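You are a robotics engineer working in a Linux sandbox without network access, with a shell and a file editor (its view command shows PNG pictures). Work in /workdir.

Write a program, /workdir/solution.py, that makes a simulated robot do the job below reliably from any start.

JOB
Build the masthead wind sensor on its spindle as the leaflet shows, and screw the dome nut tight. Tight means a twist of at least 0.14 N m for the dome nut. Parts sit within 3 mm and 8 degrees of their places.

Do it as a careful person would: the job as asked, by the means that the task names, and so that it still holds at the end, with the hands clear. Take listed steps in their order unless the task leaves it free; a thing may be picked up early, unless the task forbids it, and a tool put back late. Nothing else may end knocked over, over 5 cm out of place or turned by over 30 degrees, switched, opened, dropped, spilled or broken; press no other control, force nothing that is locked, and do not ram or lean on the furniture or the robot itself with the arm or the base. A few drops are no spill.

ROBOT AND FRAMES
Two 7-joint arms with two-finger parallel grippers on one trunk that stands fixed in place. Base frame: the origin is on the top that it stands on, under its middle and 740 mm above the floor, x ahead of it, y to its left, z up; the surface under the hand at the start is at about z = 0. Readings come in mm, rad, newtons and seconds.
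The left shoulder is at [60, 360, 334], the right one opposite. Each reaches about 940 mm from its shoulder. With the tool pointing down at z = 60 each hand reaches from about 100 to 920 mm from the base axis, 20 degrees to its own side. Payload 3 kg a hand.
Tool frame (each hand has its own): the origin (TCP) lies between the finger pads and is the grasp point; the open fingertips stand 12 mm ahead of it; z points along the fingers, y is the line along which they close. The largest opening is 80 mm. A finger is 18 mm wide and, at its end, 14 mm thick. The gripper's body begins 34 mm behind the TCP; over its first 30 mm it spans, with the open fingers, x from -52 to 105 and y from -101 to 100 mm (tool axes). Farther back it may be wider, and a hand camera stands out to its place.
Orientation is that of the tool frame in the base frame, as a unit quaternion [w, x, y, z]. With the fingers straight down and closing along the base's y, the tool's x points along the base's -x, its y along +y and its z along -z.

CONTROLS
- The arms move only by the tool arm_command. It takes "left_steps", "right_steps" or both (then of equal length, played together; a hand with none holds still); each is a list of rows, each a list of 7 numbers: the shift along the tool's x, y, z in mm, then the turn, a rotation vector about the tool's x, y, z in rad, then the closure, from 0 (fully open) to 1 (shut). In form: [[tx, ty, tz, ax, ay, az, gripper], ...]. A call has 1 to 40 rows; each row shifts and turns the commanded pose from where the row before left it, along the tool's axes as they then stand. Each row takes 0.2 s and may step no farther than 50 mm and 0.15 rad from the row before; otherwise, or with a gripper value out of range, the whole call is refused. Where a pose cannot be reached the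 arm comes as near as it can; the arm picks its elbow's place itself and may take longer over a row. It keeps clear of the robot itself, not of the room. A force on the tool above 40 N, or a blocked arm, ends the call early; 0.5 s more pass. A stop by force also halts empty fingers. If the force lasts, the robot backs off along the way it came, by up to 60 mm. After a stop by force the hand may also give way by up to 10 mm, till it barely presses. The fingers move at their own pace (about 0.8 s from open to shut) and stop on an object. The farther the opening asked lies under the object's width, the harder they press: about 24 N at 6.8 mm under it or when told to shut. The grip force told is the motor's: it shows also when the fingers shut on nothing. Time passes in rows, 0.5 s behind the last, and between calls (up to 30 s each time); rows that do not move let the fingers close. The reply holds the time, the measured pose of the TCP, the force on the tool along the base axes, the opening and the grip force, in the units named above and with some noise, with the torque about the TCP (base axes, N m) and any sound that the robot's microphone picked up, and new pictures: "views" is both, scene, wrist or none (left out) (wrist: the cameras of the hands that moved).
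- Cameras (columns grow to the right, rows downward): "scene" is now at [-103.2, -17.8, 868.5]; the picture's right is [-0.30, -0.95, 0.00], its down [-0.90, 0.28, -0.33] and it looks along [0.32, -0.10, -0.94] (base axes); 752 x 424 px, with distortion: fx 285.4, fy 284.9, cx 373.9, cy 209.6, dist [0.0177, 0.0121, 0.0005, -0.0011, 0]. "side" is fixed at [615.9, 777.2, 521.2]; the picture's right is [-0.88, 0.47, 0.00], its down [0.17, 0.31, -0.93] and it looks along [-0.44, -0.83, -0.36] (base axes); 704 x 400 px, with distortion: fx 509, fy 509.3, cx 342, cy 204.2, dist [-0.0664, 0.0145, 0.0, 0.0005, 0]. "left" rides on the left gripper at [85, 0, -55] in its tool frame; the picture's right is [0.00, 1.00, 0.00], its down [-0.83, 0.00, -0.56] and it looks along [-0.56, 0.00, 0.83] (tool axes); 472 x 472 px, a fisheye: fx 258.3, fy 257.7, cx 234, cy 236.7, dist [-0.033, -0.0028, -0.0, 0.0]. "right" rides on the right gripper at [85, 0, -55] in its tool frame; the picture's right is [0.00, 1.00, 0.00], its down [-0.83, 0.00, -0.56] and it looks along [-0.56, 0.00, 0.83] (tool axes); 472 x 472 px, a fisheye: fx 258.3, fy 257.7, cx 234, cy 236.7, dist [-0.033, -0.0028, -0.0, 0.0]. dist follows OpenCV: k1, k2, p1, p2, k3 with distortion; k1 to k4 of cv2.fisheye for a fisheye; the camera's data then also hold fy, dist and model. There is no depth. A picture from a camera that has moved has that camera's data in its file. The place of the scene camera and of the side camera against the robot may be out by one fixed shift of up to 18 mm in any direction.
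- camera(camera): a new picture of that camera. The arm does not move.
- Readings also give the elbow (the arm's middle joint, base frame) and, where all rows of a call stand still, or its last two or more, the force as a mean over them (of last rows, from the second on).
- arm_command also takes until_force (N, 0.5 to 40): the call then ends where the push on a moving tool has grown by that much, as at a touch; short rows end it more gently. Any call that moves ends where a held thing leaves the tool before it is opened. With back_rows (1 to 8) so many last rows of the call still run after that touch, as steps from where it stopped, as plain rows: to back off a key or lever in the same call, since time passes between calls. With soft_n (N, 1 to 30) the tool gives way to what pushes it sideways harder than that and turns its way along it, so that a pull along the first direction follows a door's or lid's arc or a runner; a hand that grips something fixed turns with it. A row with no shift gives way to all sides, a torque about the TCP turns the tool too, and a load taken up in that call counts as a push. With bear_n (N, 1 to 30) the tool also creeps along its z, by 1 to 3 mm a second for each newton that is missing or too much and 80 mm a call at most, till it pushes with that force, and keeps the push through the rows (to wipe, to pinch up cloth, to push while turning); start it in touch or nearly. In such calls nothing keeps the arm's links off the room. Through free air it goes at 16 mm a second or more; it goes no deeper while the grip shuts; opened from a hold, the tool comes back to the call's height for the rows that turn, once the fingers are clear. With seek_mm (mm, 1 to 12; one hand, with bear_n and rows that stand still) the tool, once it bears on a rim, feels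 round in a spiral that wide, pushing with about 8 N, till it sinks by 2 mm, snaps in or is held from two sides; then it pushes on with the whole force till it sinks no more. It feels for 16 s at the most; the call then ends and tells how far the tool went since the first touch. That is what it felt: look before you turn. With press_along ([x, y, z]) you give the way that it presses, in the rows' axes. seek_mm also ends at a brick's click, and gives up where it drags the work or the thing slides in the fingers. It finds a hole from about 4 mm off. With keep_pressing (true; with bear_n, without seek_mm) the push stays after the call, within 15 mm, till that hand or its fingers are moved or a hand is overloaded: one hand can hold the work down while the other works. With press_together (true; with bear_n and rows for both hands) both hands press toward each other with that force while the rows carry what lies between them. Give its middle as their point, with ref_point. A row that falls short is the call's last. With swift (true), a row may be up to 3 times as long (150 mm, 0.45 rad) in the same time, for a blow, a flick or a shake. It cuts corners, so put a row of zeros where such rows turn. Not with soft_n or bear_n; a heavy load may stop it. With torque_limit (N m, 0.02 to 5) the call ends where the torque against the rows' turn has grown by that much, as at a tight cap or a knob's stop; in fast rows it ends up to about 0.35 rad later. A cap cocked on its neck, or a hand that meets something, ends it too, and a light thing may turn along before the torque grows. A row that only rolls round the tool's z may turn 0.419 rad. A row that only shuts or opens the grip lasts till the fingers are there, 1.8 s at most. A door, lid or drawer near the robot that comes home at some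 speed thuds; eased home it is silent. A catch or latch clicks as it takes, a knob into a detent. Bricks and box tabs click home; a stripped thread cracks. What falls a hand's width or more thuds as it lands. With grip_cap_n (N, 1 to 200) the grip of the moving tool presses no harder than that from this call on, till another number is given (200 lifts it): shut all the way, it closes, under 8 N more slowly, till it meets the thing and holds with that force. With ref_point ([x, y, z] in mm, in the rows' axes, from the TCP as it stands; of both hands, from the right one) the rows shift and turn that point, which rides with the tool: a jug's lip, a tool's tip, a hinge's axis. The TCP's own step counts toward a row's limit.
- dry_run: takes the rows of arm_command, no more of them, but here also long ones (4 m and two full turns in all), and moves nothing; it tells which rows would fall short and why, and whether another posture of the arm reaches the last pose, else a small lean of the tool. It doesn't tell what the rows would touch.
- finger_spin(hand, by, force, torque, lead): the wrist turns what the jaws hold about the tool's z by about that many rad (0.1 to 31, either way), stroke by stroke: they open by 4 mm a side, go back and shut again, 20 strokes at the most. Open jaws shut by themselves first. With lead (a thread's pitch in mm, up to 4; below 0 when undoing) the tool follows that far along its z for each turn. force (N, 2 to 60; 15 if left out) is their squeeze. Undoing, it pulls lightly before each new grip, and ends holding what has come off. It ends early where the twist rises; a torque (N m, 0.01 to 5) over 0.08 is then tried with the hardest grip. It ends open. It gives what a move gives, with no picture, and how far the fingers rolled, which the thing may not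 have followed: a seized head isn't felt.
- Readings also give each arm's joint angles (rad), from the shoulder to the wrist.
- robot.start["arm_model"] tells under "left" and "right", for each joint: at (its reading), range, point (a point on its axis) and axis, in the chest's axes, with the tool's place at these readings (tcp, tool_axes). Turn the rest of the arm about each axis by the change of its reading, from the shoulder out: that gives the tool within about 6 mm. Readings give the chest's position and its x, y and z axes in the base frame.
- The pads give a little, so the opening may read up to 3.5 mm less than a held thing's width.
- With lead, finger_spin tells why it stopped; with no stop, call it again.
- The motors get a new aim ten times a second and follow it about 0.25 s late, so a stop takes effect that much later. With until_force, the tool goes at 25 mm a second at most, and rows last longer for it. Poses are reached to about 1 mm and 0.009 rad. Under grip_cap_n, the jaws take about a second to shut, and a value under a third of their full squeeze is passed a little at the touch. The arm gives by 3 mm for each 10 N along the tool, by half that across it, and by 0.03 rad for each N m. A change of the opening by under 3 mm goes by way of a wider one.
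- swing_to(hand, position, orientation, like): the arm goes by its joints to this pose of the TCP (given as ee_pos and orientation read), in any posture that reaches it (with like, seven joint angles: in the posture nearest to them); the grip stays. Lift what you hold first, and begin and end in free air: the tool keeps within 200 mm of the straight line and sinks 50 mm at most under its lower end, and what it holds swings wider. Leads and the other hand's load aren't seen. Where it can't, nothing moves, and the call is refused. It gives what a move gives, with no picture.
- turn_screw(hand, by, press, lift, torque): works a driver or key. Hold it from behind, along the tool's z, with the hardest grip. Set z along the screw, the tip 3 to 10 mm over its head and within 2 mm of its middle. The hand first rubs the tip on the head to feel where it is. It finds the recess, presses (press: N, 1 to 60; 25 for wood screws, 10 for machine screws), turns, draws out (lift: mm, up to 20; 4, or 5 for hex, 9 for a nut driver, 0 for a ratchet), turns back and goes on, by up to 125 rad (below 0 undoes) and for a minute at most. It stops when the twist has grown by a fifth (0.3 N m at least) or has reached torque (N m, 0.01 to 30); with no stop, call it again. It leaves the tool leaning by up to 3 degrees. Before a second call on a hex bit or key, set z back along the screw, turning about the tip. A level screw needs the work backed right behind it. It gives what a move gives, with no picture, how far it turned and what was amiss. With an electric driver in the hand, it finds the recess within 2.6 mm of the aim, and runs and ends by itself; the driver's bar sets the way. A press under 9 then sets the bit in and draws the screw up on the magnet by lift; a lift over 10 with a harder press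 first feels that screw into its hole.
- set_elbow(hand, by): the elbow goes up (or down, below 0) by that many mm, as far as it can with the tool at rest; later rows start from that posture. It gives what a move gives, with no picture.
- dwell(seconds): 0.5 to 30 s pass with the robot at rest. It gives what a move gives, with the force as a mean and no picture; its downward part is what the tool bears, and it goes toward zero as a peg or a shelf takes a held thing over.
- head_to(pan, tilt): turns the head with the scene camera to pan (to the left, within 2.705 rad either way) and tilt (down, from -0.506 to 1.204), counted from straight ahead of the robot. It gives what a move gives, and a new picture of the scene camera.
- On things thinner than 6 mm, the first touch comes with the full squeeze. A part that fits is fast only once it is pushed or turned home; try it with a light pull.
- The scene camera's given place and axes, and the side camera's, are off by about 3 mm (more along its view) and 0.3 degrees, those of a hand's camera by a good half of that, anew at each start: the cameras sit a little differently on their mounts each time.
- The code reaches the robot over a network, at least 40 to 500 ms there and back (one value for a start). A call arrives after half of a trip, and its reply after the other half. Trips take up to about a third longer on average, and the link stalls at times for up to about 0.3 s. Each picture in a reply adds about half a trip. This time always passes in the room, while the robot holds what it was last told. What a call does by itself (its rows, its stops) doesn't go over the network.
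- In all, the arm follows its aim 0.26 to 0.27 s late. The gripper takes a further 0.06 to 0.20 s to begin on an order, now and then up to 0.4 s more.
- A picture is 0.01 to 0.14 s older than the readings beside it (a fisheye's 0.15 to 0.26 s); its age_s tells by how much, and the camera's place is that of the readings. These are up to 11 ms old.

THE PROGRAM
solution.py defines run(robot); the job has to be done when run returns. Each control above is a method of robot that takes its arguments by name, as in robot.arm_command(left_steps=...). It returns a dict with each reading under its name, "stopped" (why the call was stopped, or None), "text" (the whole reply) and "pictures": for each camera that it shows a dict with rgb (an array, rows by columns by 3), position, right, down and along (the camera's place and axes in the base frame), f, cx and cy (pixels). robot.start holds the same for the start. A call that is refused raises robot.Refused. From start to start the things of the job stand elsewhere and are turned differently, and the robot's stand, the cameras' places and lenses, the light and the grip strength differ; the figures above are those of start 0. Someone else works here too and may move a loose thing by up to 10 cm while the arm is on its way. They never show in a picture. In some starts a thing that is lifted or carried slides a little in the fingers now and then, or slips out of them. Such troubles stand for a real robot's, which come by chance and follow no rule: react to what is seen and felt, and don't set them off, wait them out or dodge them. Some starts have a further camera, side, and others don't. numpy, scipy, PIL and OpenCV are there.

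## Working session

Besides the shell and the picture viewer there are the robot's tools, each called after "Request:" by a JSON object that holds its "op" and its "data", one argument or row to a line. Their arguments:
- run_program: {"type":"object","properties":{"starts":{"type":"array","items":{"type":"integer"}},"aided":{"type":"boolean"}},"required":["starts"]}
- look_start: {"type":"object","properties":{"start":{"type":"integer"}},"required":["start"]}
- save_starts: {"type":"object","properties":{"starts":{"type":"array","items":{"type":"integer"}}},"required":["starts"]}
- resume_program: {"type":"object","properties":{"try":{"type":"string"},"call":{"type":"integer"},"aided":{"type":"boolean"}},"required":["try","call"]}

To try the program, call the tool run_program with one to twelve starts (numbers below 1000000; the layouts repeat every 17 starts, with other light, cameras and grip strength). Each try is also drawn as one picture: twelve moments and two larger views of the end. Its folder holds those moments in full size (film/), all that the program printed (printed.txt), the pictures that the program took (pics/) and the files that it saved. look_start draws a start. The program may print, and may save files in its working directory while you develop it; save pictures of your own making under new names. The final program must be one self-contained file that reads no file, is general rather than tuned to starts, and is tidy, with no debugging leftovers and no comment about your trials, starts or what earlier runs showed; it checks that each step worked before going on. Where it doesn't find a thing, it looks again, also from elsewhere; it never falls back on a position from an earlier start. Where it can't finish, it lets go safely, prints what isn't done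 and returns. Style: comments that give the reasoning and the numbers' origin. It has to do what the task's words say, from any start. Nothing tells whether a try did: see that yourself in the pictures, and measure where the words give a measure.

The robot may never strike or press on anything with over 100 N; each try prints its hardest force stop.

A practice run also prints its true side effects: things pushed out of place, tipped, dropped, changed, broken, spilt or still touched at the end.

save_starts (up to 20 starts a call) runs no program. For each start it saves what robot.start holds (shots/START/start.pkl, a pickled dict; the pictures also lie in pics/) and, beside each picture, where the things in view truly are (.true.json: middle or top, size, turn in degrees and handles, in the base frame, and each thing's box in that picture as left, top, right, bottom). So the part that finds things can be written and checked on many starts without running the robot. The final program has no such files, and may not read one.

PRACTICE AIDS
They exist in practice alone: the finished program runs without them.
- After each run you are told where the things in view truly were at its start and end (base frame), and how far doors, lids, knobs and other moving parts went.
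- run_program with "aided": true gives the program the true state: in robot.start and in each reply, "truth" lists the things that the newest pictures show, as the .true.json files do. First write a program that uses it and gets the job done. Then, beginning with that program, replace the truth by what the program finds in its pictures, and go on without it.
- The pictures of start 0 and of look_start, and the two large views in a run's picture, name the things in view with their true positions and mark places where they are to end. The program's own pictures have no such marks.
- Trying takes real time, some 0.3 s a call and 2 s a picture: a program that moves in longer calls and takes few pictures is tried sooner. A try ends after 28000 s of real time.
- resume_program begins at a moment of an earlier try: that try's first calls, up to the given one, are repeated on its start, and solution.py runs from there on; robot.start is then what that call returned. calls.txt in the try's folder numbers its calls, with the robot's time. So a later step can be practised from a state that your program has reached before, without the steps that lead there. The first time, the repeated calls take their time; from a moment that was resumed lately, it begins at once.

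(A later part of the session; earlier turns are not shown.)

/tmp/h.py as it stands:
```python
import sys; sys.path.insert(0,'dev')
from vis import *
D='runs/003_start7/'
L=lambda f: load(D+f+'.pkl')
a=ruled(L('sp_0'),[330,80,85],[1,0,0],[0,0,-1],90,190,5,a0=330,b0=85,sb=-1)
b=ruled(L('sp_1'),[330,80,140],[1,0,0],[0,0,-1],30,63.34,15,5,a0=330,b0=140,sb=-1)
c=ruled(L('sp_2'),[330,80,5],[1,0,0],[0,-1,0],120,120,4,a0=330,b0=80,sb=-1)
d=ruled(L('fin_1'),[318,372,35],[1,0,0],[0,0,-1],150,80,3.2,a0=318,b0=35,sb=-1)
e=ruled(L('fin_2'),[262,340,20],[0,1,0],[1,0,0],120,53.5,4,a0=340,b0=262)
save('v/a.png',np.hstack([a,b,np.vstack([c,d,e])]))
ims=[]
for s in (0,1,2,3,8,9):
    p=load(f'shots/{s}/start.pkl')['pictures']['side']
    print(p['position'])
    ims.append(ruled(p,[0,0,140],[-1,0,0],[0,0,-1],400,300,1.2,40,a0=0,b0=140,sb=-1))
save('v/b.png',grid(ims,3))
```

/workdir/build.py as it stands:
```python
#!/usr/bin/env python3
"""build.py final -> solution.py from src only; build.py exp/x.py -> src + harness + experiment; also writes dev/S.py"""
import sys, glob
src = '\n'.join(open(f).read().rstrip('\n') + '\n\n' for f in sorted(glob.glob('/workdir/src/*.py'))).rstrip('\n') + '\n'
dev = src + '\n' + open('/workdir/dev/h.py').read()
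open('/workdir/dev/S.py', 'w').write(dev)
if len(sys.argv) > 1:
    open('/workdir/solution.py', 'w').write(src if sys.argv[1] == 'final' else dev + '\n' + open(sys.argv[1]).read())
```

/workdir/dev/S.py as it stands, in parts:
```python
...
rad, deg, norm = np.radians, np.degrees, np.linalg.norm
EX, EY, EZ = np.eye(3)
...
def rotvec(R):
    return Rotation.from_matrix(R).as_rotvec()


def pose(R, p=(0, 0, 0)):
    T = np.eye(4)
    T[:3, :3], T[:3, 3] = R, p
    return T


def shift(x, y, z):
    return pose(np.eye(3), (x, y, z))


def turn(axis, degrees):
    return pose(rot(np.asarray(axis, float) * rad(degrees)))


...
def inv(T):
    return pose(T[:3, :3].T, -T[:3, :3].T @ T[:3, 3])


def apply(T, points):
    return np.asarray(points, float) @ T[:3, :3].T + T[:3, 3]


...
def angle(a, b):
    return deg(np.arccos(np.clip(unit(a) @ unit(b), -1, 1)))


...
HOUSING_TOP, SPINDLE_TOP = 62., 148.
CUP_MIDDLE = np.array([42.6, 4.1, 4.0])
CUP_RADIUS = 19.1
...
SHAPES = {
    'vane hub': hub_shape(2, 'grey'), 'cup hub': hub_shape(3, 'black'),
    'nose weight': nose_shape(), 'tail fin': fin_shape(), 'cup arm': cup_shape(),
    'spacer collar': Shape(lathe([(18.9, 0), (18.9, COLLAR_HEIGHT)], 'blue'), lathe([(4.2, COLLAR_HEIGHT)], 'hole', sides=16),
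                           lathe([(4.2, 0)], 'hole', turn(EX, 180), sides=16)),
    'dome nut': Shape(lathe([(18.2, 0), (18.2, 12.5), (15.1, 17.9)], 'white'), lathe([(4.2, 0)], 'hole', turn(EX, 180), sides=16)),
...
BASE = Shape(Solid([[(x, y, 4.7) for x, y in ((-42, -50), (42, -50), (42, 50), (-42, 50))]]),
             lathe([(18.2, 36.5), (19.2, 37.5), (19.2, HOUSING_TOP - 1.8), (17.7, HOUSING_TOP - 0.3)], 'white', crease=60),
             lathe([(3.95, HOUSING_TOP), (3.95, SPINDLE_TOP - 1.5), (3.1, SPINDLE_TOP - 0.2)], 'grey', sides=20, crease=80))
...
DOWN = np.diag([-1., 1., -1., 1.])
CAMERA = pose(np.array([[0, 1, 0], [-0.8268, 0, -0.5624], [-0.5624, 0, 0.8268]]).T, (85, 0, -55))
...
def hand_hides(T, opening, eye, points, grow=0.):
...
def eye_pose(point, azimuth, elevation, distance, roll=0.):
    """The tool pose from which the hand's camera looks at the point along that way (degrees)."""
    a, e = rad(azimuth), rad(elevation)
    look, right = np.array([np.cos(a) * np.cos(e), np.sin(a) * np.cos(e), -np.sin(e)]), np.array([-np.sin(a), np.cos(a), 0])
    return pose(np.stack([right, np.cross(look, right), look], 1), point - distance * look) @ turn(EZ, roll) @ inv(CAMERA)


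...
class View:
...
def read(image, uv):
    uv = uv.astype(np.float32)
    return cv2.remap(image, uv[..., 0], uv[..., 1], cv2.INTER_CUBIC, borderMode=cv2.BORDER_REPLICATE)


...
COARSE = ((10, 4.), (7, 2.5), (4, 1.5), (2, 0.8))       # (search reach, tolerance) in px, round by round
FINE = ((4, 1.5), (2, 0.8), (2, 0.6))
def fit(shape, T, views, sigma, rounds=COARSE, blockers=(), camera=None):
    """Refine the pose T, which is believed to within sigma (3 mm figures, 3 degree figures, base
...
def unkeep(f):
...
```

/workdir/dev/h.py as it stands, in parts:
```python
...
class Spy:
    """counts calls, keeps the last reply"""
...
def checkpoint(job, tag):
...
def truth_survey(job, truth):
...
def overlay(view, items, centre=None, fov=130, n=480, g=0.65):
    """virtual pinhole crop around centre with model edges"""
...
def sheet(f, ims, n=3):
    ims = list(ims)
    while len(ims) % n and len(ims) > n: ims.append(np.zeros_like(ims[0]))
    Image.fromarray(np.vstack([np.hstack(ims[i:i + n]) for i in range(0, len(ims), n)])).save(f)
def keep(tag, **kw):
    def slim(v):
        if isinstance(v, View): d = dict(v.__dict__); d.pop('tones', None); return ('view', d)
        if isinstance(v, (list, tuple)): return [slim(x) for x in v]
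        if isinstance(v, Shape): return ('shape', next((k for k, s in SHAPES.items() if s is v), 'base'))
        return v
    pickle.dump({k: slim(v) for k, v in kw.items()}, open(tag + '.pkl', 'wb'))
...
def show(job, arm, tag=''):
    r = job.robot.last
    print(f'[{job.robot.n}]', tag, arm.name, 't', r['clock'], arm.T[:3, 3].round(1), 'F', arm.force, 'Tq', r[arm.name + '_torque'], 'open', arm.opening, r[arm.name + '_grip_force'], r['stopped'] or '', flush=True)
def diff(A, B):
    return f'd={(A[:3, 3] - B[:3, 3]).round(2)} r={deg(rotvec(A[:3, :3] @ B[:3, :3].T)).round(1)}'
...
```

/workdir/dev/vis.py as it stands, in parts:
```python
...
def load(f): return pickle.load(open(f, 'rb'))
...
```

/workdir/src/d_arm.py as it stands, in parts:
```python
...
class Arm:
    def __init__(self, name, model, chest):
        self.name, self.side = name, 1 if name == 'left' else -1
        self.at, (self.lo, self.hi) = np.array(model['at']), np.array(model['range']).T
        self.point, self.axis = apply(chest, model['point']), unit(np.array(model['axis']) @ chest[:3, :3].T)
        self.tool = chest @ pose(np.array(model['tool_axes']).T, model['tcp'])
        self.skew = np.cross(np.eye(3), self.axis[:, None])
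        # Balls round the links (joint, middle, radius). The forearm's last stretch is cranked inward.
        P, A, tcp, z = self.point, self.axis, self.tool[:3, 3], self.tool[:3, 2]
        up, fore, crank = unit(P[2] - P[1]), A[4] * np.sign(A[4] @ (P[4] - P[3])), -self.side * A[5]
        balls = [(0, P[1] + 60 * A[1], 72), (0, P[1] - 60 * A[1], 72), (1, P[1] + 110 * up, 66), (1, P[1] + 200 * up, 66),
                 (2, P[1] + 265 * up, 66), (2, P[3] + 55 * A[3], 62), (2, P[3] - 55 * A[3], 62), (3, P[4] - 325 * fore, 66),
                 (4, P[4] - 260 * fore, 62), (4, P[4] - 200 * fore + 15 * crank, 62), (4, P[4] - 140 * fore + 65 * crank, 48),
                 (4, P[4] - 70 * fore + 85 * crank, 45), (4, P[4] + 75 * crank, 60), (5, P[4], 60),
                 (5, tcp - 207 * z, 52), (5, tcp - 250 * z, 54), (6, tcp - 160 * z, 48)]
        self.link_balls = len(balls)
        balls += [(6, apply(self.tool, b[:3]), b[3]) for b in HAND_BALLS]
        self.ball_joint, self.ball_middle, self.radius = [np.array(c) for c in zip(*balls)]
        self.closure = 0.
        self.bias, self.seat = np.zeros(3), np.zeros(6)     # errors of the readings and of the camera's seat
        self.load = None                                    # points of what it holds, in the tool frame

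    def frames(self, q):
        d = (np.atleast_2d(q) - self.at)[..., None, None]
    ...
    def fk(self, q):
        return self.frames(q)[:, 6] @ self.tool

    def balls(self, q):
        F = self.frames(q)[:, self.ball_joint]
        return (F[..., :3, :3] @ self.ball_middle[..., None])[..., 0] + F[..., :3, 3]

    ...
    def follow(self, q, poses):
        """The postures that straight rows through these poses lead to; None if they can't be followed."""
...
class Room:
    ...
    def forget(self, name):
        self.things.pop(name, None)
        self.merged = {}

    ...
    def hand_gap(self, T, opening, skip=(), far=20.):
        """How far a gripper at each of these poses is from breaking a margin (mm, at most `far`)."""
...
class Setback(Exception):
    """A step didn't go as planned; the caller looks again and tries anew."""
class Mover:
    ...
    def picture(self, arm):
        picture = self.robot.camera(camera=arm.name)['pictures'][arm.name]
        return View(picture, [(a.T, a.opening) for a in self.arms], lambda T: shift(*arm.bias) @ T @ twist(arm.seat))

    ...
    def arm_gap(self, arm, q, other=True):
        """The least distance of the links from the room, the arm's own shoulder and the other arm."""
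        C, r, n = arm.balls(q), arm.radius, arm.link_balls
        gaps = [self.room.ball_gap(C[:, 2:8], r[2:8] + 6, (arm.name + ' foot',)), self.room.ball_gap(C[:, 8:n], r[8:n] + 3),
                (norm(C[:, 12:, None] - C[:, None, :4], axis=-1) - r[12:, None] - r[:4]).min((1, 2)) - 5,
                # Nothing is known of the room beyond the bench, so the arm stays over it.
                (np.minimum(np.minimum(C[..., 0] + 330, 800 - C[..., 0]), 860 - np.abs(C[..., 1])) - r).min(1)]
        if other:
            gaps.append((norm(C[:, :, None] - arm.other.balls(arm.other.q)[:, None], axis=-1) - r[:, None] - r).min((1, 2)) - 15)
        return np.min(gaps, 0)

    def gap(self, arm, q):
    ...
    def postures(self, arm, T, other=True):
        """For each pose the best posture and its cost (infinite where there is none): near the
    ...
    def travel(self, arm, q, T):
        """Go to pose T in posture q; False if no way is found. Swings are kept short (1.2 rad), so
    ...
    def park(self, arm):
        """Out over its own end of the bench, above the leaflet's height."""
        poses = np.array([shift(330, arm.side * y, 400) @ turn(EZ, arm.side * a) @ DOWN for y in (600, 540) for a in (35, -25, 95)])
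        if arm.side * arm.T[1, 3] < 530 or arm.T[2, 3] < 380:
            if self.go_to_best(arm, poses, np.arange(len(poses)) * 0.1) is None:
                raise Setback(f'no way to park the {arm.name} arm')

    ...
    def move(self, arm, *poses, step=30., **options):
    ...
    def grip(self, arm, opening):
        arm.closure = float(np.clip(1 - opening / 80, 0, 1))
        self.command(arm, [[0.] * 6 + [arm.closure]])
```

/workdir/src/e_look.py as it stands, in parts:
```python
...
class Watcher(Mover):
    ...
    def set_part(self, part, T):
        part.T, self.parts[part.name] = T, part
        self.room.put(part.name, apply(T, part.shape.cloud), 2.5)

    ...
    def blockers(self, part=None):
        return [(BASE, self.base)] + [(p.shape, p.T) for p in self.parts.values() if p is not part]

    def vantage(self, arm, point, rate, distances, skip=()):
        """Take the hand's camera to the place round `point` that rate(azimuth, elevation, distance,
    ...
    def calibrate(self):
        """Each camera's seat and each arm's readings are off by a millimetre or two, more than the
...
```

View /workdir/v/a.png

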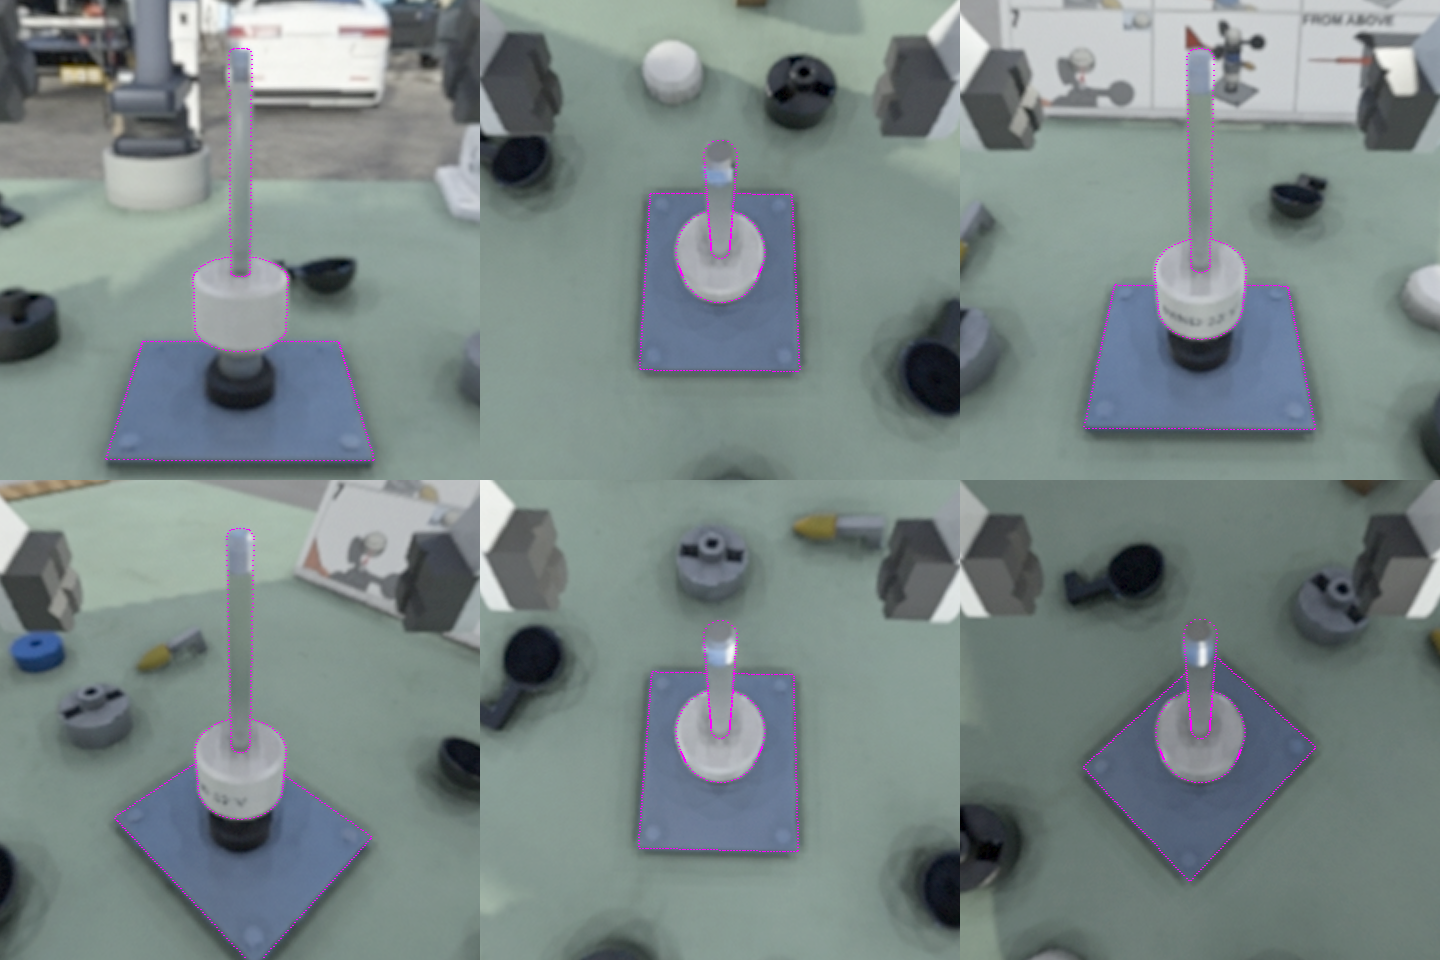

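```bash
cd /workdir && python - <<'E'
import re
s=open('src/d_arm.py').read()
s=s.replace("""        self.load = None                                    # points of what it holds, in the tool frame
""","""        self.load = None                                    # points of what it holds, in the tool frame
        self.claim = None                                   # postures that the other arm must leave room for
""")
s=s.replace("""        if other:
            gaps.append((norm(C[:, :, None] - arm.other.balls(arm.other.q)[:, None], axis=-1) - r[:, None] - r).min((1, 2)) - 15)
""","""        if other:
            for theirs in arm.other.balls(arm.other.q if arm.other.claim is None else arm.other.claim):
                gaps.append((norm(C[:, :, None] - theirs, axis=-1) - r[:, None] - r).min((1, 2)) - 15)
""")
open('src/d_arm.py','w').write(s)
E
cat > src/f_hands.py <<'E'
# ---------------------------------------------------------------------------------------------
# Handling: taking a part up, and bringing it to its place
# ---------------------------------------------------------------------------------------------
HOVER = 45.          # mm over a grasp: the part is then in the middle of the hand's picture
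PLAY = 7.            # mm between each open finger and the part


def grasps_of(kind):
    """(tool pose in the part's frame, width between the pads, cost) for each way to hold a part."""
    if kind == 'cup arm':
        # Across the cup's rim, from its open side, with the camera beyond the cup and so off the spindle.
        return [(shift(*CUP_MIDDLE) @ turn(EX, -90) @ turn(EZ, roll) @ shift(0, 0, 2.5) @ DOWN @ turn(EZ, 180) @ turn(EY, -lean),
                 2 * CUP_RADIUS, abs(roll) / 30 + abs(lean - 10) / 40) for roll in (0, 15, -15, 30, -30) for lean in (10, 0, 20)]
    if kind == 'nose weight':
        # By the bar, close to the peg, with the fingertips just over the hub's deck.
        return [(shift(14 + lean / 5, 0, 13) @ DOWN @ turn(EY, lean), 8., abs(lean) / 30) for lean in (0, 12, -8)]
    if kind == 'tail fin':
        return [(shift(22 + lean / 5, 0, 7) @ DOWN @ turn(EY, lean), 8., abs(lean) / 30) for lean in (0, 15, -10)]
    # Round parts are held across their drum. The two lowest sit so far down the spindle that it
    # would meet the palm; leaning by 42 degrees lets it pass between the palm and the camera.
    width = 2 * SHAPES[kind].solids[0].corners[:, 0].max()
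    leans = {'vane hub': ((42, 0),), 'spacer collar': ((42, 0),), 'cup hub': ((0, 0), (42, 0.5)), 'dome nut': ((0, 0),)}[kind]
    return [(turn(EZ, a) @ shift(0, 0, 1.8 + 12 * np.cos(rad(lean)) + 9 * np.sin(rad(lean))) @ DOWN @ turn(EY, lean), width, cost)
            for a in range(0, 360, 10) for lean, cost in leans]


class Plan:
    """One arm's way to take a part and to set it down."""

    def __init__(self, arm, grasp, width, goal, q_take, q_set):
        self.arm, self.grasp, self.width, self.goal, self.q_take, self.q_set = arm, grasp, width, goal, q_take, q_set


class Handler(Watcher):
    def stroke(self, arm, q, poses, other=False):
        """The postures along straight rows from posture q through the poses, if they are clear."""
        path = arm.follow(q, poses)
        return path if path is not None and self.arm_gap(arm, path, other).min() > 0 else None

    def plan(self, part, goals, rise, touched):
        """The cheapest way to take the part and lower it by `rise` mm into one of the goals, which
        are (pose, cost). `touched` names the things that the fingers come close to there."""
        grasps = grasps_of(part.kind)
        G, opening = np.array([g for g, _, _ in grasps]), grasps[0][1] + 2 * PLAY
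        take = part.T @ G
        gap = np.min([self.room.hand_gap(shift(0, 0, h) @ take, opening, (part.name,), 8.) for h in (0, 20)]
                     + [self.room.hand_gap(shift(0, 0, HOVER) @ take, 80, (part.name,), 8.)], 0)
        free = np.flatnonzero(gap > 0)
        pairs = np.array([(i, j) for i in free for j in range(len(goals))], int).reshape(-1, 2)
        put = np.array([goals[j][0] @ G[i] for i, j in pairs]).reshape(-1, 4, 4)
        ok = np.min([self.room.hand_gap(shift(0, 0, h) @ put, opening, (part.name, *touched), 1.) for h in (0, rise / 2)], 0) > 0
        pairs, put = pairs[ok], put[ok]
        if not len(pairs):
            return None
        options = []
        for arm in self.arms:
            q_take, take_cost = self.postures(arm, shift(0, 0, HOVER) @ take[free], False)
            q_set, set_cost = self.postures(arm, shift(0, 0, rise) @ put, False)
            for (i, j), T, q, cost in zip(pairs, put, q_set, set_cost):
                k = np.searchsorted(free, i)
                cost += take_cost[k] + grasps[i][2] + goals[j][1] + (8 - gap[i]) / 8 + 0.15 * np.abs(q - q_take[k]).max()
                options.append((cost, Plan(arm, G[i], grasps[i][1], goals[j][0], q_take[k], q)))
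        for cost, p in sorted(options, key=lambda o: o[0])[:40]:
            if (np.isfinite(cost) and self.stroke(p.arm, p.q_take, [part.T @ p.grasp]) is not None
                    and self.stroke(p.arm, p.q_set, [p.goal @ p.grasp]) is not None):
                return p
        return None

    def reach(self, arm, q, T):
        """Travel to T; the other arm is parked first if it is in the way."""
        if self.arm_gap(arm, q)[0] < 40 or not self.travel(arm, q, T):
            self.park(arm.other)
            if not self.travel(arm, q, T):
                raise Setback('no way through the air')

    def observe(self, worker, path, point, keys):
        """Bring the other hand's camera to where it sees the key points past the working hand, from
        another side than that hand's own camera: two such views give depth as well."""
        arm, own = worker.other, (worker.aim @ CAMERA)[:3, 3] - point
        T = worker.fk(path[len(path) // 3])[0]

        def rate(a, e, d, r):
            eye = (eye_pose(point, a, e, d, r) @ CAMERA)[:3, 3]
            return 4 * hand_hides(T, worker.opening, eye, keys, 2.).mean() + 3 * (1 - np.sin(rad(angle(eye - point, own)))) + d / 80 + abs(e - 30) / 40
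        worker.claim = path[::max(1, len(path) // 3)]
        try:
            return self.vantage(arm, point, rate, (160, 200, 250), ('spindle',))
        finally:
            worker.claim = None

E
cat > exp/x1.py <<'E'
def take(job, part, p):
    arm = p.arm
    job.grip(arm, 80)
    job.reach(arm, p.q_take, shift(0, 0, HOVER) @ part.T @ p.grasp)
    v = job.picture(arm)
    T, s = fit(part.shape, part.T, [v], (4, 4, 0.5, 2, 2, 6), COARSE + FINE, job.blockers(part))
    print('hover fit', diff(T, part.T), s); ims = [overlay(v, [(part.shape, T)])]
    job.set_part(part, T)
    job.grip(arm, p.width + 2 * PLAY)
    job.move(arm, T @ p.grasp, step=12); show(job, arm, 'down')
    job.grip(arm, 0); show(job, arm, 'shut')
    arm.held = inv(arm.T) @ T
    job.move(arm, shift(0, 0, HOVER) @ arm.aim, step=15); show(job, arm, 'up')
    v = job.picture(arm)
    T, s = fit(part.shape, arm.T @ arm.held, [v], (1.5, 1.5, 1.5, 3, 3, 3), COARSE + FINE)
    print('held fit', diff(T, arm.T @ arm.held), s); ims.append(overlay(v, [(part.shape, T)]))
    arm.held = inv(arm.T) @ T; arm.load = apply(arm.held, part.shape.cloud); job.room.forget(part.name)
    return ims
def line_up(job, part, p, rise, gap, ims, point, target=None):
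    arm = p.arm
    job.reach(arm, p.q_set, shift(0, 0, rise) @ p.goal @ p.grasp)
    path = job.stroke(arm, arm.q, [shift(0, 0, gap) @ p.goal @ p.grasp, p.goal @ p.grasp])
    keys = apply(shift(0, 0, gap) @ p.goal, part.shape.cloud); keys = keys[norm(keys - point, axis=1) < 25][::4]
    print('observer', job.observe(arm, path, point, keys))
    for k in range(2):
        job.move(arm, shift(0, 0, gap) @ p.goal @ inv(arm.held), step=15); show(job, arm, 'hover')
        vs = [job.picture(a) for a in (arm, arm.other)]
        T, s = fit(part.shape, arm.T @ arm.held, vs, (1.5, 1.5, 1.5, 3, 3, 3), COARSE + FINE, job.blockers(part))
        print('2view fit', diff(T, arm.T @ arm.held), s, 'single', [diff(fit(part.shape, T, [v], (1.5, 1.5, 1.5, 3, 3, 3), FINE, job.blockers(part))[0], T) for v in vs])
        arm.held = inv(arm.T) @ T
        items = [(part.shape, T), (BASE, job.base)]
        if target is not None:
            H, s = fit(target.shape, target.T, vs, (.3, .3, .5, .3, .3, 5), COARSE + FINE, job.blockers(target)[:1] + [(part.shape, T)])
            print('target fit', diff(H, target.T), s); p.goal = H @ inv(target.T) @ p.goal; job.set_part(target, H); items[1] = (target.shape, H)
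    keep('lineup_' + part.name.replace(' ', ''), vs=vs, T=T)
    ims += [overlay(v, items, point, 100) for v in vs]
def run(robot):
    job = Handler(Spy(robot)); truth_survey(job, robot.start['truth']); t0 = time.time()
    job.calibrate()
    print('base', job.base[:3, 3], [(a.bias, a.seat[:3], deg(a.seat[3:])) for a in job.arms], time.time() - t0)
    checkpoint(job, 'cal')
    part = job.parts['vane hub']; seat = job.base @ shift(0, 0, HOUSING_TOP)
    gap = SPINDLE_TOP - HOUSING_TOP + 4; rise = gap + 30; t0 = time.process_time()
    p = job.plan(part, [(seat @ turn(EZ, a), 0) for a in (90, -90)], rise, ('base',)); print('plan', p and p.arm.name, time.process_time() - t0)
    ims = take(job, part, p); arm = p.arm
    line_up(job, part, p, rise, gap, ims, apply(job.base, (0, 0, SPINDLE_TOP + 5)))
    job.p = dict(p.__dict__, arm=arm.name); checkpoint(job, 'hub_hover')
    goal = p.goal @ inv(arm.held)
    for h in (gap - 3, gap - 6, gap - 10, gap - 20, 40, 10, 3, -3):
        r = job.move(arm, shift(0, 0, h) @ goal, step=4, until_force=8); show(job, arm, f'to {h}'); print('    ', diff(arm.T @ arm.held, p.goal))
        if r['stopped']: print(r['text']); break
    vs = [job.picture(a) for a in (arm, arm.other)]; ims += [overlay(v, [(part.shape, arm.T @ arm.held), (BASE, job.base)]) for v in vs]
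    sheet('a.png', ims)
    checkpoint(job, 'hub_down')
E
./build.py exp/x1.py
```

```text
(no output)
```

Request:
{"op": "run_program", "data": {
  "starts": [3],
  "aided": true
}}

```text
start 3: the program ran to its end; ended at 83 s after 56 calls; force stops 0; side effects: wind vane hub is still touched; picture: runs/007_start3/film.png
truly, at the start (base frame, mm): vane hub middle [312.0, 202.0, 15.0], turned 174.0 degrees; spacer collar middle [321.0, 304.0, 8.0], turned 101.0 degrees; cup hub middle [272.0, -36.0, 15.0], turned -82.0 degrees; tail fin middle [318.0, 372.0, 34.0], turned 0.0 degrees; nose weight middle [393.0, 231.0, 7.0], turned 167.0 degrees; cup arm middle [208.0, 122.0, 7.0], turned 59.0 degrees; cup arm middle [72.0, -133.0, 7.0], turned -114.0 degrees; cup arm middle [445.0, 12.0, 7.0], turned 161.0 degrees; dome nut middle [351.0, -52.0, 11.0], turned -75.0 degrees; leaflet middle [673.0, 57.0, 133.0], turned -93.0 degrees
truly, at the end (base frame, mm): vane hub middle [320.0, 80.0, 77.0], turned 90.0 degrees; spacer collar middle [321.0, 304.0, 8.0], turned 101.0 degrees; cup hub middle [272.0, -36.0, 15.0], turned -82.0 degrees; tail fin middle [318.0, 372.0, 34.0], turned 0.0 degrees; nose weight middle [393.0, 231.0, 7.0], turned 167.0 degrees; cup arm middle [208.0, 122.0, 7.0], turned 59.0 degrees; cup arm middle [72.0, -133.0, 7.0], turned -114.0 degrees; cup arm middle [445.0, 12.0, 7.0], turned 161.0 degrees; dome nut middle [351.0, -52.0, 11.0], turned -75.0 degrees; leaflet middle [673.0, 57.0, 133.0], turned -93.0 degrees
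.6
[47] to 87.0 right t 72.7 [320.1  79.4 166.1] F [-0.8 -1.  -0.4] Tq [0.0, 0.01, -0.02] open 42.7 20.7 
     d=[-0.21  0.39 87.41] r=[ 0.1  0.3 -0.3]
[48] to 84.0 right t 73.5 [320.1  79.5 162.6] F [ 0.4 -0.2 -0.3] Tq [0.02, 0.02, -0.02] open 42.7 20.6 
     d=[-0.21  0.49 83.91] r=[ 0.1  0.3 -0.3]
[49] to 80.0 right t 74.6 [320.1  79.1 158.8] F [0.5 0.  0. ] Tq [-0.04, 0.03, 0.02] open 42.7 20.5 
     d=[-0.21  0.09 80.11] r=[ 0.1  0.3 -0.3]
[50] to 70.0 right t 75.9 [320.6  79.2 148.8] F [-0.6 -0.6 -1.1] Tq [-0.01, 0.03, 0.02] open 42.7 21.0 
     d=[ 0.29  0.19 70.11] r=[ 0.1  0.3 -0.3]
[51] to 40 right t 78.1 [320.5  79.3 118.7] F [ 0.4 -0.6 -0.2] Tq [0.02, 0.0, -0.02] open 42.7 20.4 
     d=[ 0.19  0.29 40.01] r=[ 0.1  0.3 -0.3]
[52] to 10 right t 80.3 [320.4  79.4  88.9] F [-0.9  0.  -0.1] Tq [0.0, 0.0, 0.01] open 42.7 20.7 
     d=[ 0.09  0.39 10.21] r=[ 0.1  0.3 -0.3]
[53] to 3 right t 81.4 [320.5  79.4  82. ] F [-0.5  0.1 -0.2] Tq [0.01, -0.03, -0.02] open 42.7 20.7 
     d=[0.19 0.39 3.31] r=[ 0.1  0.3 -0.3]
   [54] arm_command stopped: stopped in row 2 (right hand): the force on the tool changed by as much as was asked; the commanded pose now lies on the row's line, as far along as the tool got
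[54] to -3 right t 82.7 [320.8  79.3  79.2] F [-0.1 -1.3  1.2] Tq [-0.02, 0.02, -0.02] open 42.7 20.9 stopped in row 2 (right hand): the force on the tool changed by as much as was asked; the commanded pose now lies on the row's line, as far along as the tool got
     d=[0.48 0.27 0.51] r=[ 0.1  0.3 -0.1]
clock: 82.7
left_ee_pos: [330.5, 599.0, 399.6]
left_orientation: [0.0, -0.3, 0.954, 0.001]
left_force: [0.6, -1.2, -0.2]
left_torque: [0.01, 0.02, 0.03]
left_opening: 79.9
left_grip_force: 0.1
left_joint angles: [-1.407, -0.75, 0.545, 2.475, 0.368, 1.353, -0.464]
left_elbow: [73.7, 193.9, 613.0]
right_ee_pos: [321.2, 79.8, 80.0]
right_orientation: [-0.352, 0.162, 0.919, 0.068]
right_force: [-0.1, -1.3, 1.2]
right_torque: [-0.02, 0.02, -0.02]
right_opening: 42.7
right_grip_force: 20.9
right_joint angles: [-1.388, -0.831, 2.14, 2.072, 1.328, 1.503, 0.347]
right_elbow: [80.1, -87.5, 516.4]
right joints allow a turn about the tool's z of: [1.745, -4.014]
chest position: [-0.0, -0.2, 334.1]
chest axes: [[1.0, 0.0, 0.0], [0.0, 1.0, 0.0], [0.0, 0.0, 1.0]]
stopped in row 2 (right hand): the force on the tool changed by as much as was asked; the commanded pose now lies on the row's line, as far along as the tool got
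== checkpoint hub_down at call 56 clock 82.7
```

```bash
cd /workdir; head -30 runs/007_start3/printed.txt; cat runs/007_start3/calls.txt | tr '\n' ';' | cut -c1-1500
```

```text
base [320.07  80.48   0.  ] [(array([0.42, 0.47, 0.55]), array([ 0.12, -0.02, -0.35]), array([-0.09,  0.08,  0.22])), (array([-0.42, -0.47, -0.78]), array([-0.94, -0.53, -2.48]), array([-0.01,  0.01,  0.03]))] 112.38432240486145
== checkpoint cal at call 31 clock 50.7
plan right 1.3454171759999998
hover fit d=[0.27 0.22 0.1 ] r=[-0.5  0.3  0. ] 0.8251032715106563
[36] down right t 59.4 [312.9 202.   16.8] F [ 0.   0.  -0.4] Tq [0.02, 0.0, -0.01] open 57.0 0.1 
[37] shut right t 60.9 [312.6 202.2  16.9] F [0.  0.7 0.7] Tq [0.0, 0.0, 0.0] open 42.7 20.7 
[38] up right t 62.4 [311.8 203.2  62.5] F [-0.1 -0.1 -0.4] Tq [-0.01, 0.0, 0.03] open 42.7 20.7 
held fit d=[ 0.73 -0.12 -0.05] r=[-0.3 -0.3 -0. ] 0.663417043360957
observer False
[41] hover right t 69.2 [320.2  80.9 169.1] F [-0.5  0.1 -0.1] Tq [0.02, -0.02, -0.01] open 42.7 20.5 
2view fit d=[-0.04  1.53 -1.08] r=[-0.3 -0.8  0.1] 0.654354371238906 single ['d=[ 0.05 -0.02 -0.11] r=[-0.  -0.   0.1]', 'd=[0. 0. 0.] r=[0. 0. 0.]']
[44] hover right t 70.6 [320.1  79.8 169.5] F [-0.6 -0.6  0.4] Tq [-0.04, 0.0, 0.02] open 42.7 20.9 
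2view fit d=[-0.28  0.32  1.24] r=[ 0.4  1.  -0.1] 0.6672302111478982 single ['d=[-0.02  0.02  0.05] r=[0. 0. 0.]', 'd=[0. 0. 0.] r=[0. 0. 0.]']
== checkpoint hub_hover at call 46 clock 70.6
[47] to 87.0 right t 72.7 [320.1  79.4 166.1] F [-0.8 -1.  -0.4] Tq [0.0, 0.01, -0.02] open 42.7 20.7 
     d=[-0.21  0.39 87.41] r=[ 0.1  0.3 -0.3]
[48] to 84.0 right t 73.5 [320.1  79.5 162.6] F [ 0.4 -0.2 -0.3] Tq [0.02, 0.02, -0.02] open 42.7 20.6 
     d=[-0.21  0.49 83.91] r=[ 0.1  0.3 -0.3]
[49] to 80.0 right t 74.6 [320.1  79.1 158.8] F [0.5 0.  0. ] Tq [-0.04, 0.03, 0.02] open 42.7 20.5 
     d=[-0.21  0.09 80.11] r=[ 0.1  0.3 -0.3]
[50] to 70.0 right t 75.9 [320.6  79.2 148.8] F [-0.6 -0.6 -1.1] Tq [-0.01, 0.03, 0.02] open 42.7 21.0 
     d=[ 0.29  0.19 70.11] r=[ 0.1  0.3 -0.3]
[51] to 40 right t 78.1 [320.5  79.3 118.7] F [ 0.4 -0.6 -0.2] Tq [0.02, 0.0, -0.02] open 42.7 20.4 
     d=[ 0.19  0.29 40.01] r=[ 0.1  0.3 -0.3]
[52] to 10 right t 80.3 [320.4  79.4  88.9] F [-0.9  0.  -0.1] Tq [0.0, 0.0, 0.01] open 42.7 20.7 
     d=[ 0.09  0.39 10.21] r=[ 0.1  0.3 -0.3]
[53] to 3 right t 81.4 [320.5  79.4  82. ] F [-0.5  0.1 -0.2] Tq [0.01, -0.03, -0.02] open 42.7 20.7 
     d=[0.19 0.39 3.31] r=[ 0.1  0.3 -0.3]
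   [54] arm_command stopped: stopped in row 2 (right hand): the force on the tool changed by as much as was asked; the commanded pose now lies on the row's line, as far along as the tool got
[54] to -3 right t 82.7 [320.8  79.3  79.2] F [-0.1 -1.3  1.2] Tq [-0.02, 0.02, -0.02] open 42.7 20.9 stopped in row 2 (right hand): the force on the tool changed by as much as was asked; the commanded pose now lies on the row's line, as far along as the tool got
1 2.3 s swing_to;2 4.6 s swing_to;3 6.4 s swing_to;4 6.5 s camera;5 8.9 s swing_to;6 9.0 s camera;7 11.8 s swing_to;8 13.2 s swing_to;9 13.3 s camera;10 15.3 s swing_to;11 17.6 s swing_to;12 19.8 s swing_to;13 19.9 s camera;14 22.6 s swing_to;15 24.8 s swing_to;16 24.9 s camera;17 28.0 s swing_to;18 30.6 s swing_to;19 33.6 s swing_to;20 36.0 s swing_to;21 36.1 s camera;22 38.8 s swing_to;23 38.9 s camera;24 41.6 s swing_to;25 41.8 s camera;26 44.3 s swing_to;27 46.2 s swing_to;28 46.3 s camera;29 48.8 s swing_to;30 50.7 s swing_to;31 50.8 s camera;32 53.9 s arm_command;33 56.3 s swing_to;34 56.4 s camera;35 57.9 s arm_command;36 59.4 s arm_command;37 60.9 s arm_command;38 62.4 s arm_command;39 62.5 s camera;40 65.8 s swing_to;41 69.2 s arm_command;42 69.3 s camera;43 69.5 s camera;44 70.6 s arm_command;45 70.9 s camera;46 71.2 s camera;47 72.7 s arm_command;48 73.5 s arm_command;49 74.6 s arm_command;50 75.9 s arm_command;51 78.1 s arm_command;52 80.3 s arm_command;53 81.4 s arm_command;54 82.7 s arm_command;55 82.9 s camera;56 83.1 s camera;
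```

View /workdir/runs/007_start3/a.png

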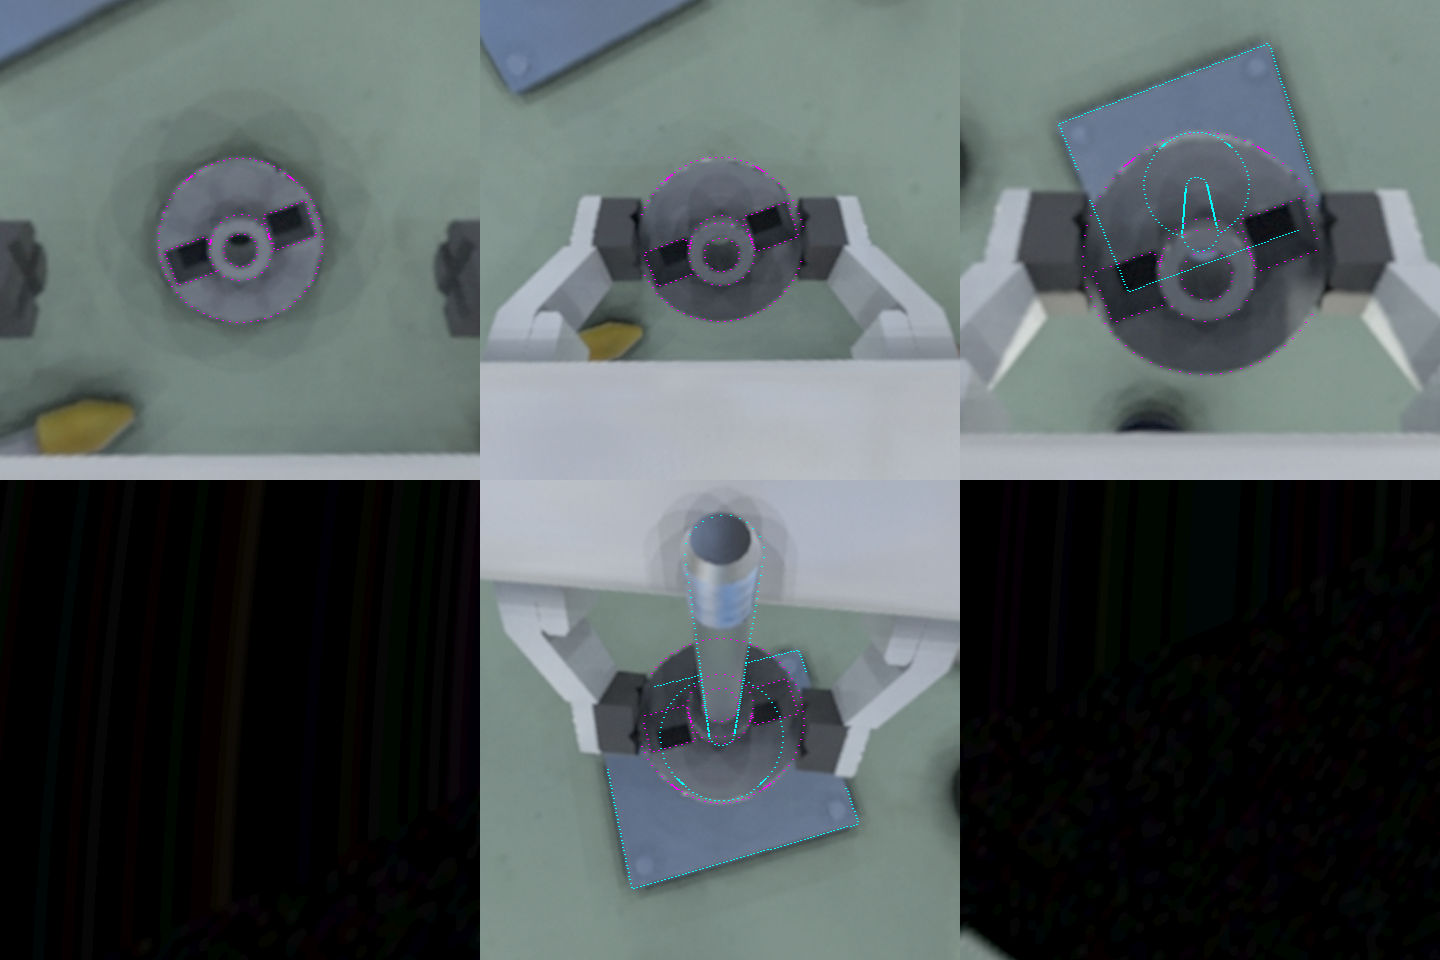

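```bash
cd /workdir && ls runs/007_start3/pics | tail -22 | tr '\n' ' '; cat runs/007_start3/pics/*39*.json | cut -c1-900; cat > /tmp/t.py <<'E'
import sys; sys.path.insert(0,'/workdir/dev')
from S import *
import glob, json
fs=sorted(glob.glob('/workdir/runs/007_start3/pics/*right.png'))[-4:-1]; print(fs)
ims=[np.array(Image.open(f).convert('RGB'))[270:420,150:320] for f in fs]
sheet('/workdir/v/a.png',[cv2.resize(i,None,fx=3,fy=3,interpolation=cv2.INTER_CUBIC) for i in ims])
E
python /tmp/t.py
```

```text
032_right.json 032_right.png 036_right.json 036_right.png 040_right.json 040_right.png 044_right.json 044_right.png 050_right.json 050_right.png 054_right.json 054_right.png 055_left.json 055_left.png 057_right.json 057_right.png 058_left.json 058_left.png 069_right.json 069_right.png 070_left.json 070_left.png ['/workdir/runs/007_start3/pics/050_right.png', '/workdir/runs/007_start3/pics/054_right.png', '/workdir/runs/007_start3/pics/057_right.png']cat: 'runs/007_start3/pics/*39*.json': No such file or directory
```

View /workdir/v/a.png

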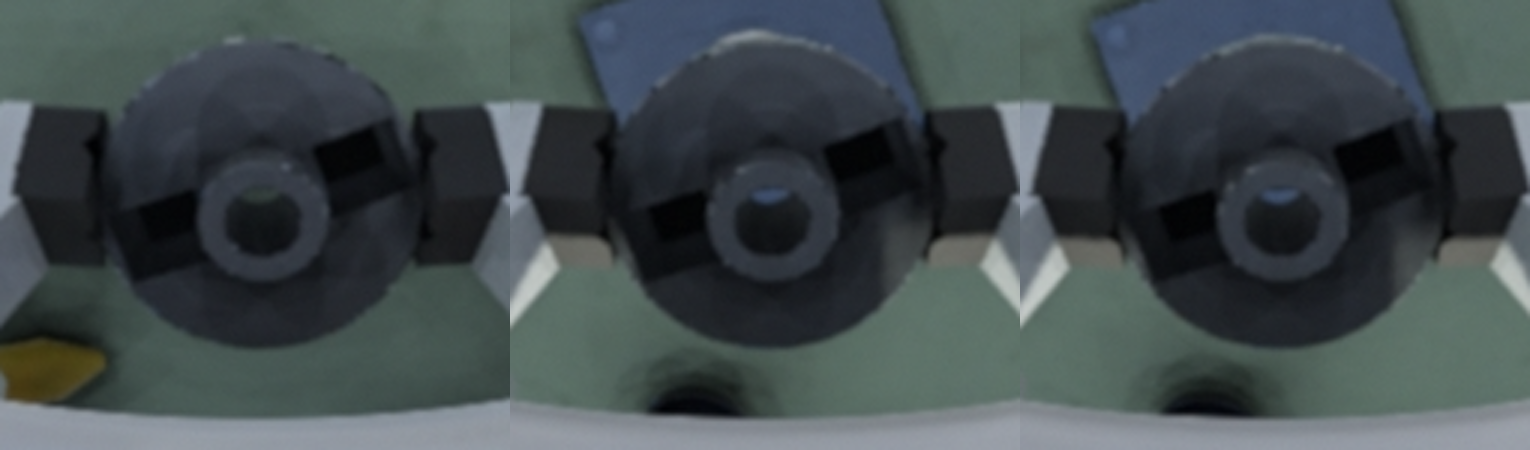

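```bash
cd /workdir && for n in 050 054 057 069; do cat runs/007_start3/pics/${n}_right.json | cut -c1-420; echo; done; cat > /tmp/t.py <<'E'
import sys; sys.path.insert(0,'/workdir/dev')
from S import *
import glob, json
for s in (0,3,5):
  st=pickle.load(open(f'/workdir/shots/{s}/start.pkl','rb'))
  for n in ('left','right'):
    w,x,y,z=st[n+'_orientation']; T=pose(Rotation.from_quat([x,y,z,w]).as_matrix(), st[n+'_ee_pos'])
    v=View(st['pictures'][n],[]); print(s,n,diff(inv(T)@v.told,CAMERA))
for f in sorted(glob.glob('/workdir/runs/006_start3/*_right_*.pkl'))[:12]:
    d=pickle.load(open(f,'rb')); st=d['state']; n='right'
    w,x,y,z=st[n+'_orientation']; T=pose(Rotation.from_quat([x,y,z,w]).as_matrix(), st[n+'_ee_pos'])
    print(diff(inv(T)@View(d,[]).told,CAMERA), d.get('age_s'))
k=unkeep('/workdir/runs/007_start3/lineup_vanehub.pkl'); v=k['vs'][0]
print(diff(v.told@inv(CAMERA), v.grippers[1][0]))
E
python /tmp/t.py
```

```text
{"position": [302.5, 181.6, 161.8], "right": [-0.8988, 0.4383, 0.0059], "down": [0.4327, 0.8894, -0.1478], "along": [-0.07, -0.1303, -0.989], "f": 258.3, "cx": 234.0, "cy": 236.7, "fy": 257.7, "dist": [-0.033, -0.0028, -0.0, 0.0], "model": "fisheye", "age_s": 0.171}

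{"position": [295.6, 90.5, 268.0], "right": [0.3486, 0.9373, 0.012], "down": [0.9293, -0.3438, -0.1348], "along": [-0.1222, 0.0582, -0.9908], "f": 258.3, "cx": 234.0, "cy": 236.7, "fy": 257.7, "dist": [-0.033, -0.0028, -0.0, 0.0], "model": "fisheye", "age_s": 0.193}

{"position": [296.9, 88.9, 269.1], "right": [0.3487, 0.9372, 0.0135], "down": [0.9278, -0.343, -0.147], "along": [-0.1332, 0.0638, -0.989], "f": 258.3, "cx": 234.0, "cy": 236.7, "fy": 257.7, "dist": [-0.033, -0.0028, -0.0, 0.0], "model": "fisheye", "age_s": 0.184}

{"position": [296.3, 89.0, 178.2], "right": [0.3488, 0.9372, 0.0114], "down": [0.9292, -0.3442, -0.135], "along": [-0.1226, 0.0577, -0.9908], "f": 258.3, "cx": 234.0, "cy": 236.7, "fy": 257.7, "dist": [-0.033, -0.0028, -0.0, 0.0], "model": "fisheye", "age_s": 0.17}

0 left d=[0.2 0.4 0.7] r=[ 0.  -0.  -0.1]
0 right d=[-1.5  0.4 -0.9] r=[ 0.   0.  -0.1]
3 left d=[0.3 0.2 0.5] r=[0.1 0.  0. ]
3 right d=[-0.4  0.7 -0.8] r=[0.1 0.  0. ]
5 left d=[0.2 0.5 0.9] r=[-0.   0.  -0.1]
5 right d=[-0.8  1.4 -1.1] r=[-0.   0.1 -0. ]
d=[ 0.58 -0.79 -1.02] r=[ 0.  -0.1  0.1] 0.184
d=[ 1.52  0.5  -0.3 ] r=[-0.1 -0.   0.1] 0.165
d=[-0.57  0.71 -0.38] r=[ 0.1 -0.   0. ] 0.177
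d=[-1.3   0.09 -0.31] r=[-0.  0.  0.] 0.171
d=[-0.82 -0.61 -1.14] r=[-0.1  0.   0. ] 0.166
d=[ 0.15 -0.81 -0.91] r=[-0.1  0.   0.1] 0.171
d=[ 1.26 -0.31 -0.77] r=[ 0.  -0.1  0. ] 0.167
d=[ 0.29 -0.88 -0.64] r=[ 0. -0.  0.] 0.185
d=[-1.    0.52 -0.28] r=[ 0.1 -0.   0. ] 0.192
d=[-0.34 -0.98 -0.19] r=[0. 0. 0.] 0.162
d=[ 0.54  0.54 -1.07] r=[ 0.1 -0.1  0.1] 0.189
d=[ 0.51 -0.86 -0.69] r=[ 0.  -0.   0.1] 0.175
d=[0.9  1.53 1.54] r=[-0.1  0.  -0. ]
```

```bash
cd /workdir && cat > /tmp/t.py <<'E'
import sys; sys.path.insert(0,'/workdir/dev')
from S import *
import glob, json
def tool(st,n):
    w,x,y,z=st[n+'_orientation']; return pose(Rotation.from_quat([x,y,z,w]).as_matrix(), st[n+'_ee_pos'])
for n in ('left','right'):
  st=pickle.load(open(f'/workdir/shots/3/start.pkl','rb'))
  print('start',diff(View(st['pictures'][n],[]).told,tool(st,n)@CAMERA))
  D=[];R=[];R2=[]
  for f in sorted(glob.glob(f'/workdir/runs/006_start3/*_{n}_*.pkl')):
    d=pickle.load(open(f,'rb')); A=View(d,[]).told; B=tool(d['state'],n)@CAMERA
    D.append(A[:3,3]-B[:3,3]); R.append(deg(rotvec(A[:3,:3]@B[:3,:3].T))); R2.append(deg(rotvec(B[:3,:3].T@A[:3,:3])))
  for X in (D,R,R2): print(np.mean(X,0),np.std(X,0))
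  vs=[]
  for f in sorted(glob.glob(f'/workdir/runs/006_start3/base_{n}_*.pkl')):
        d=pickle.load(open(f,'rb')); st=d['state']
        v=View(d,[(tool(st,m),80) for m in ('left','right')]); v.told=tool(st,n)@CAMERA; vs.append(v)
  seat=np.zeros(6)
  T,s=fit(BASE,shift(320,80,0),vs,(8,8,3,.2,.2,5),COARSE+FINE,(),seat)
  print(n,T[:3,3],deg(rotvec(T[:3,:3])),s,seat[:3],deg(seat[3:]))
E
python /tmp/t.py
```

```text
start d=[-0.3  0.2 -0.5] r=[-0.1  0.  -0. ]
[-0.16  0.27 -0.53] [0.16 0.15 0.1 ]
[-0.06  0.03 -0.05] [0.05 0.04 0.05]
[ 0.01 -0.01  0.06] [0.05 0.07 0.07]
left [320.01  80.32   0.99] [ 0.03 -0.04  0.14] 0.8324112370937277 [ 0.38  0.02 -1.41] [-0.18  0.03  0.14]
start d=[0.4 0.7 0.8] r=[-0.1  0.  -0. ]
[0.54 0.98 0.59] [0.19 0.18 0.17]
[-0.04  0.02 -0.07] [0.04 0.04 0.04]
[-0.01 -0.04  0.05] [0.05 0.06 0.05]
right [319.94  80.    -0.13] [-0.06  0.02  0.12] 0.7850917485751 [-1.23 -0.51 -2.24] [ 0.08  0.15 -0.11]
```

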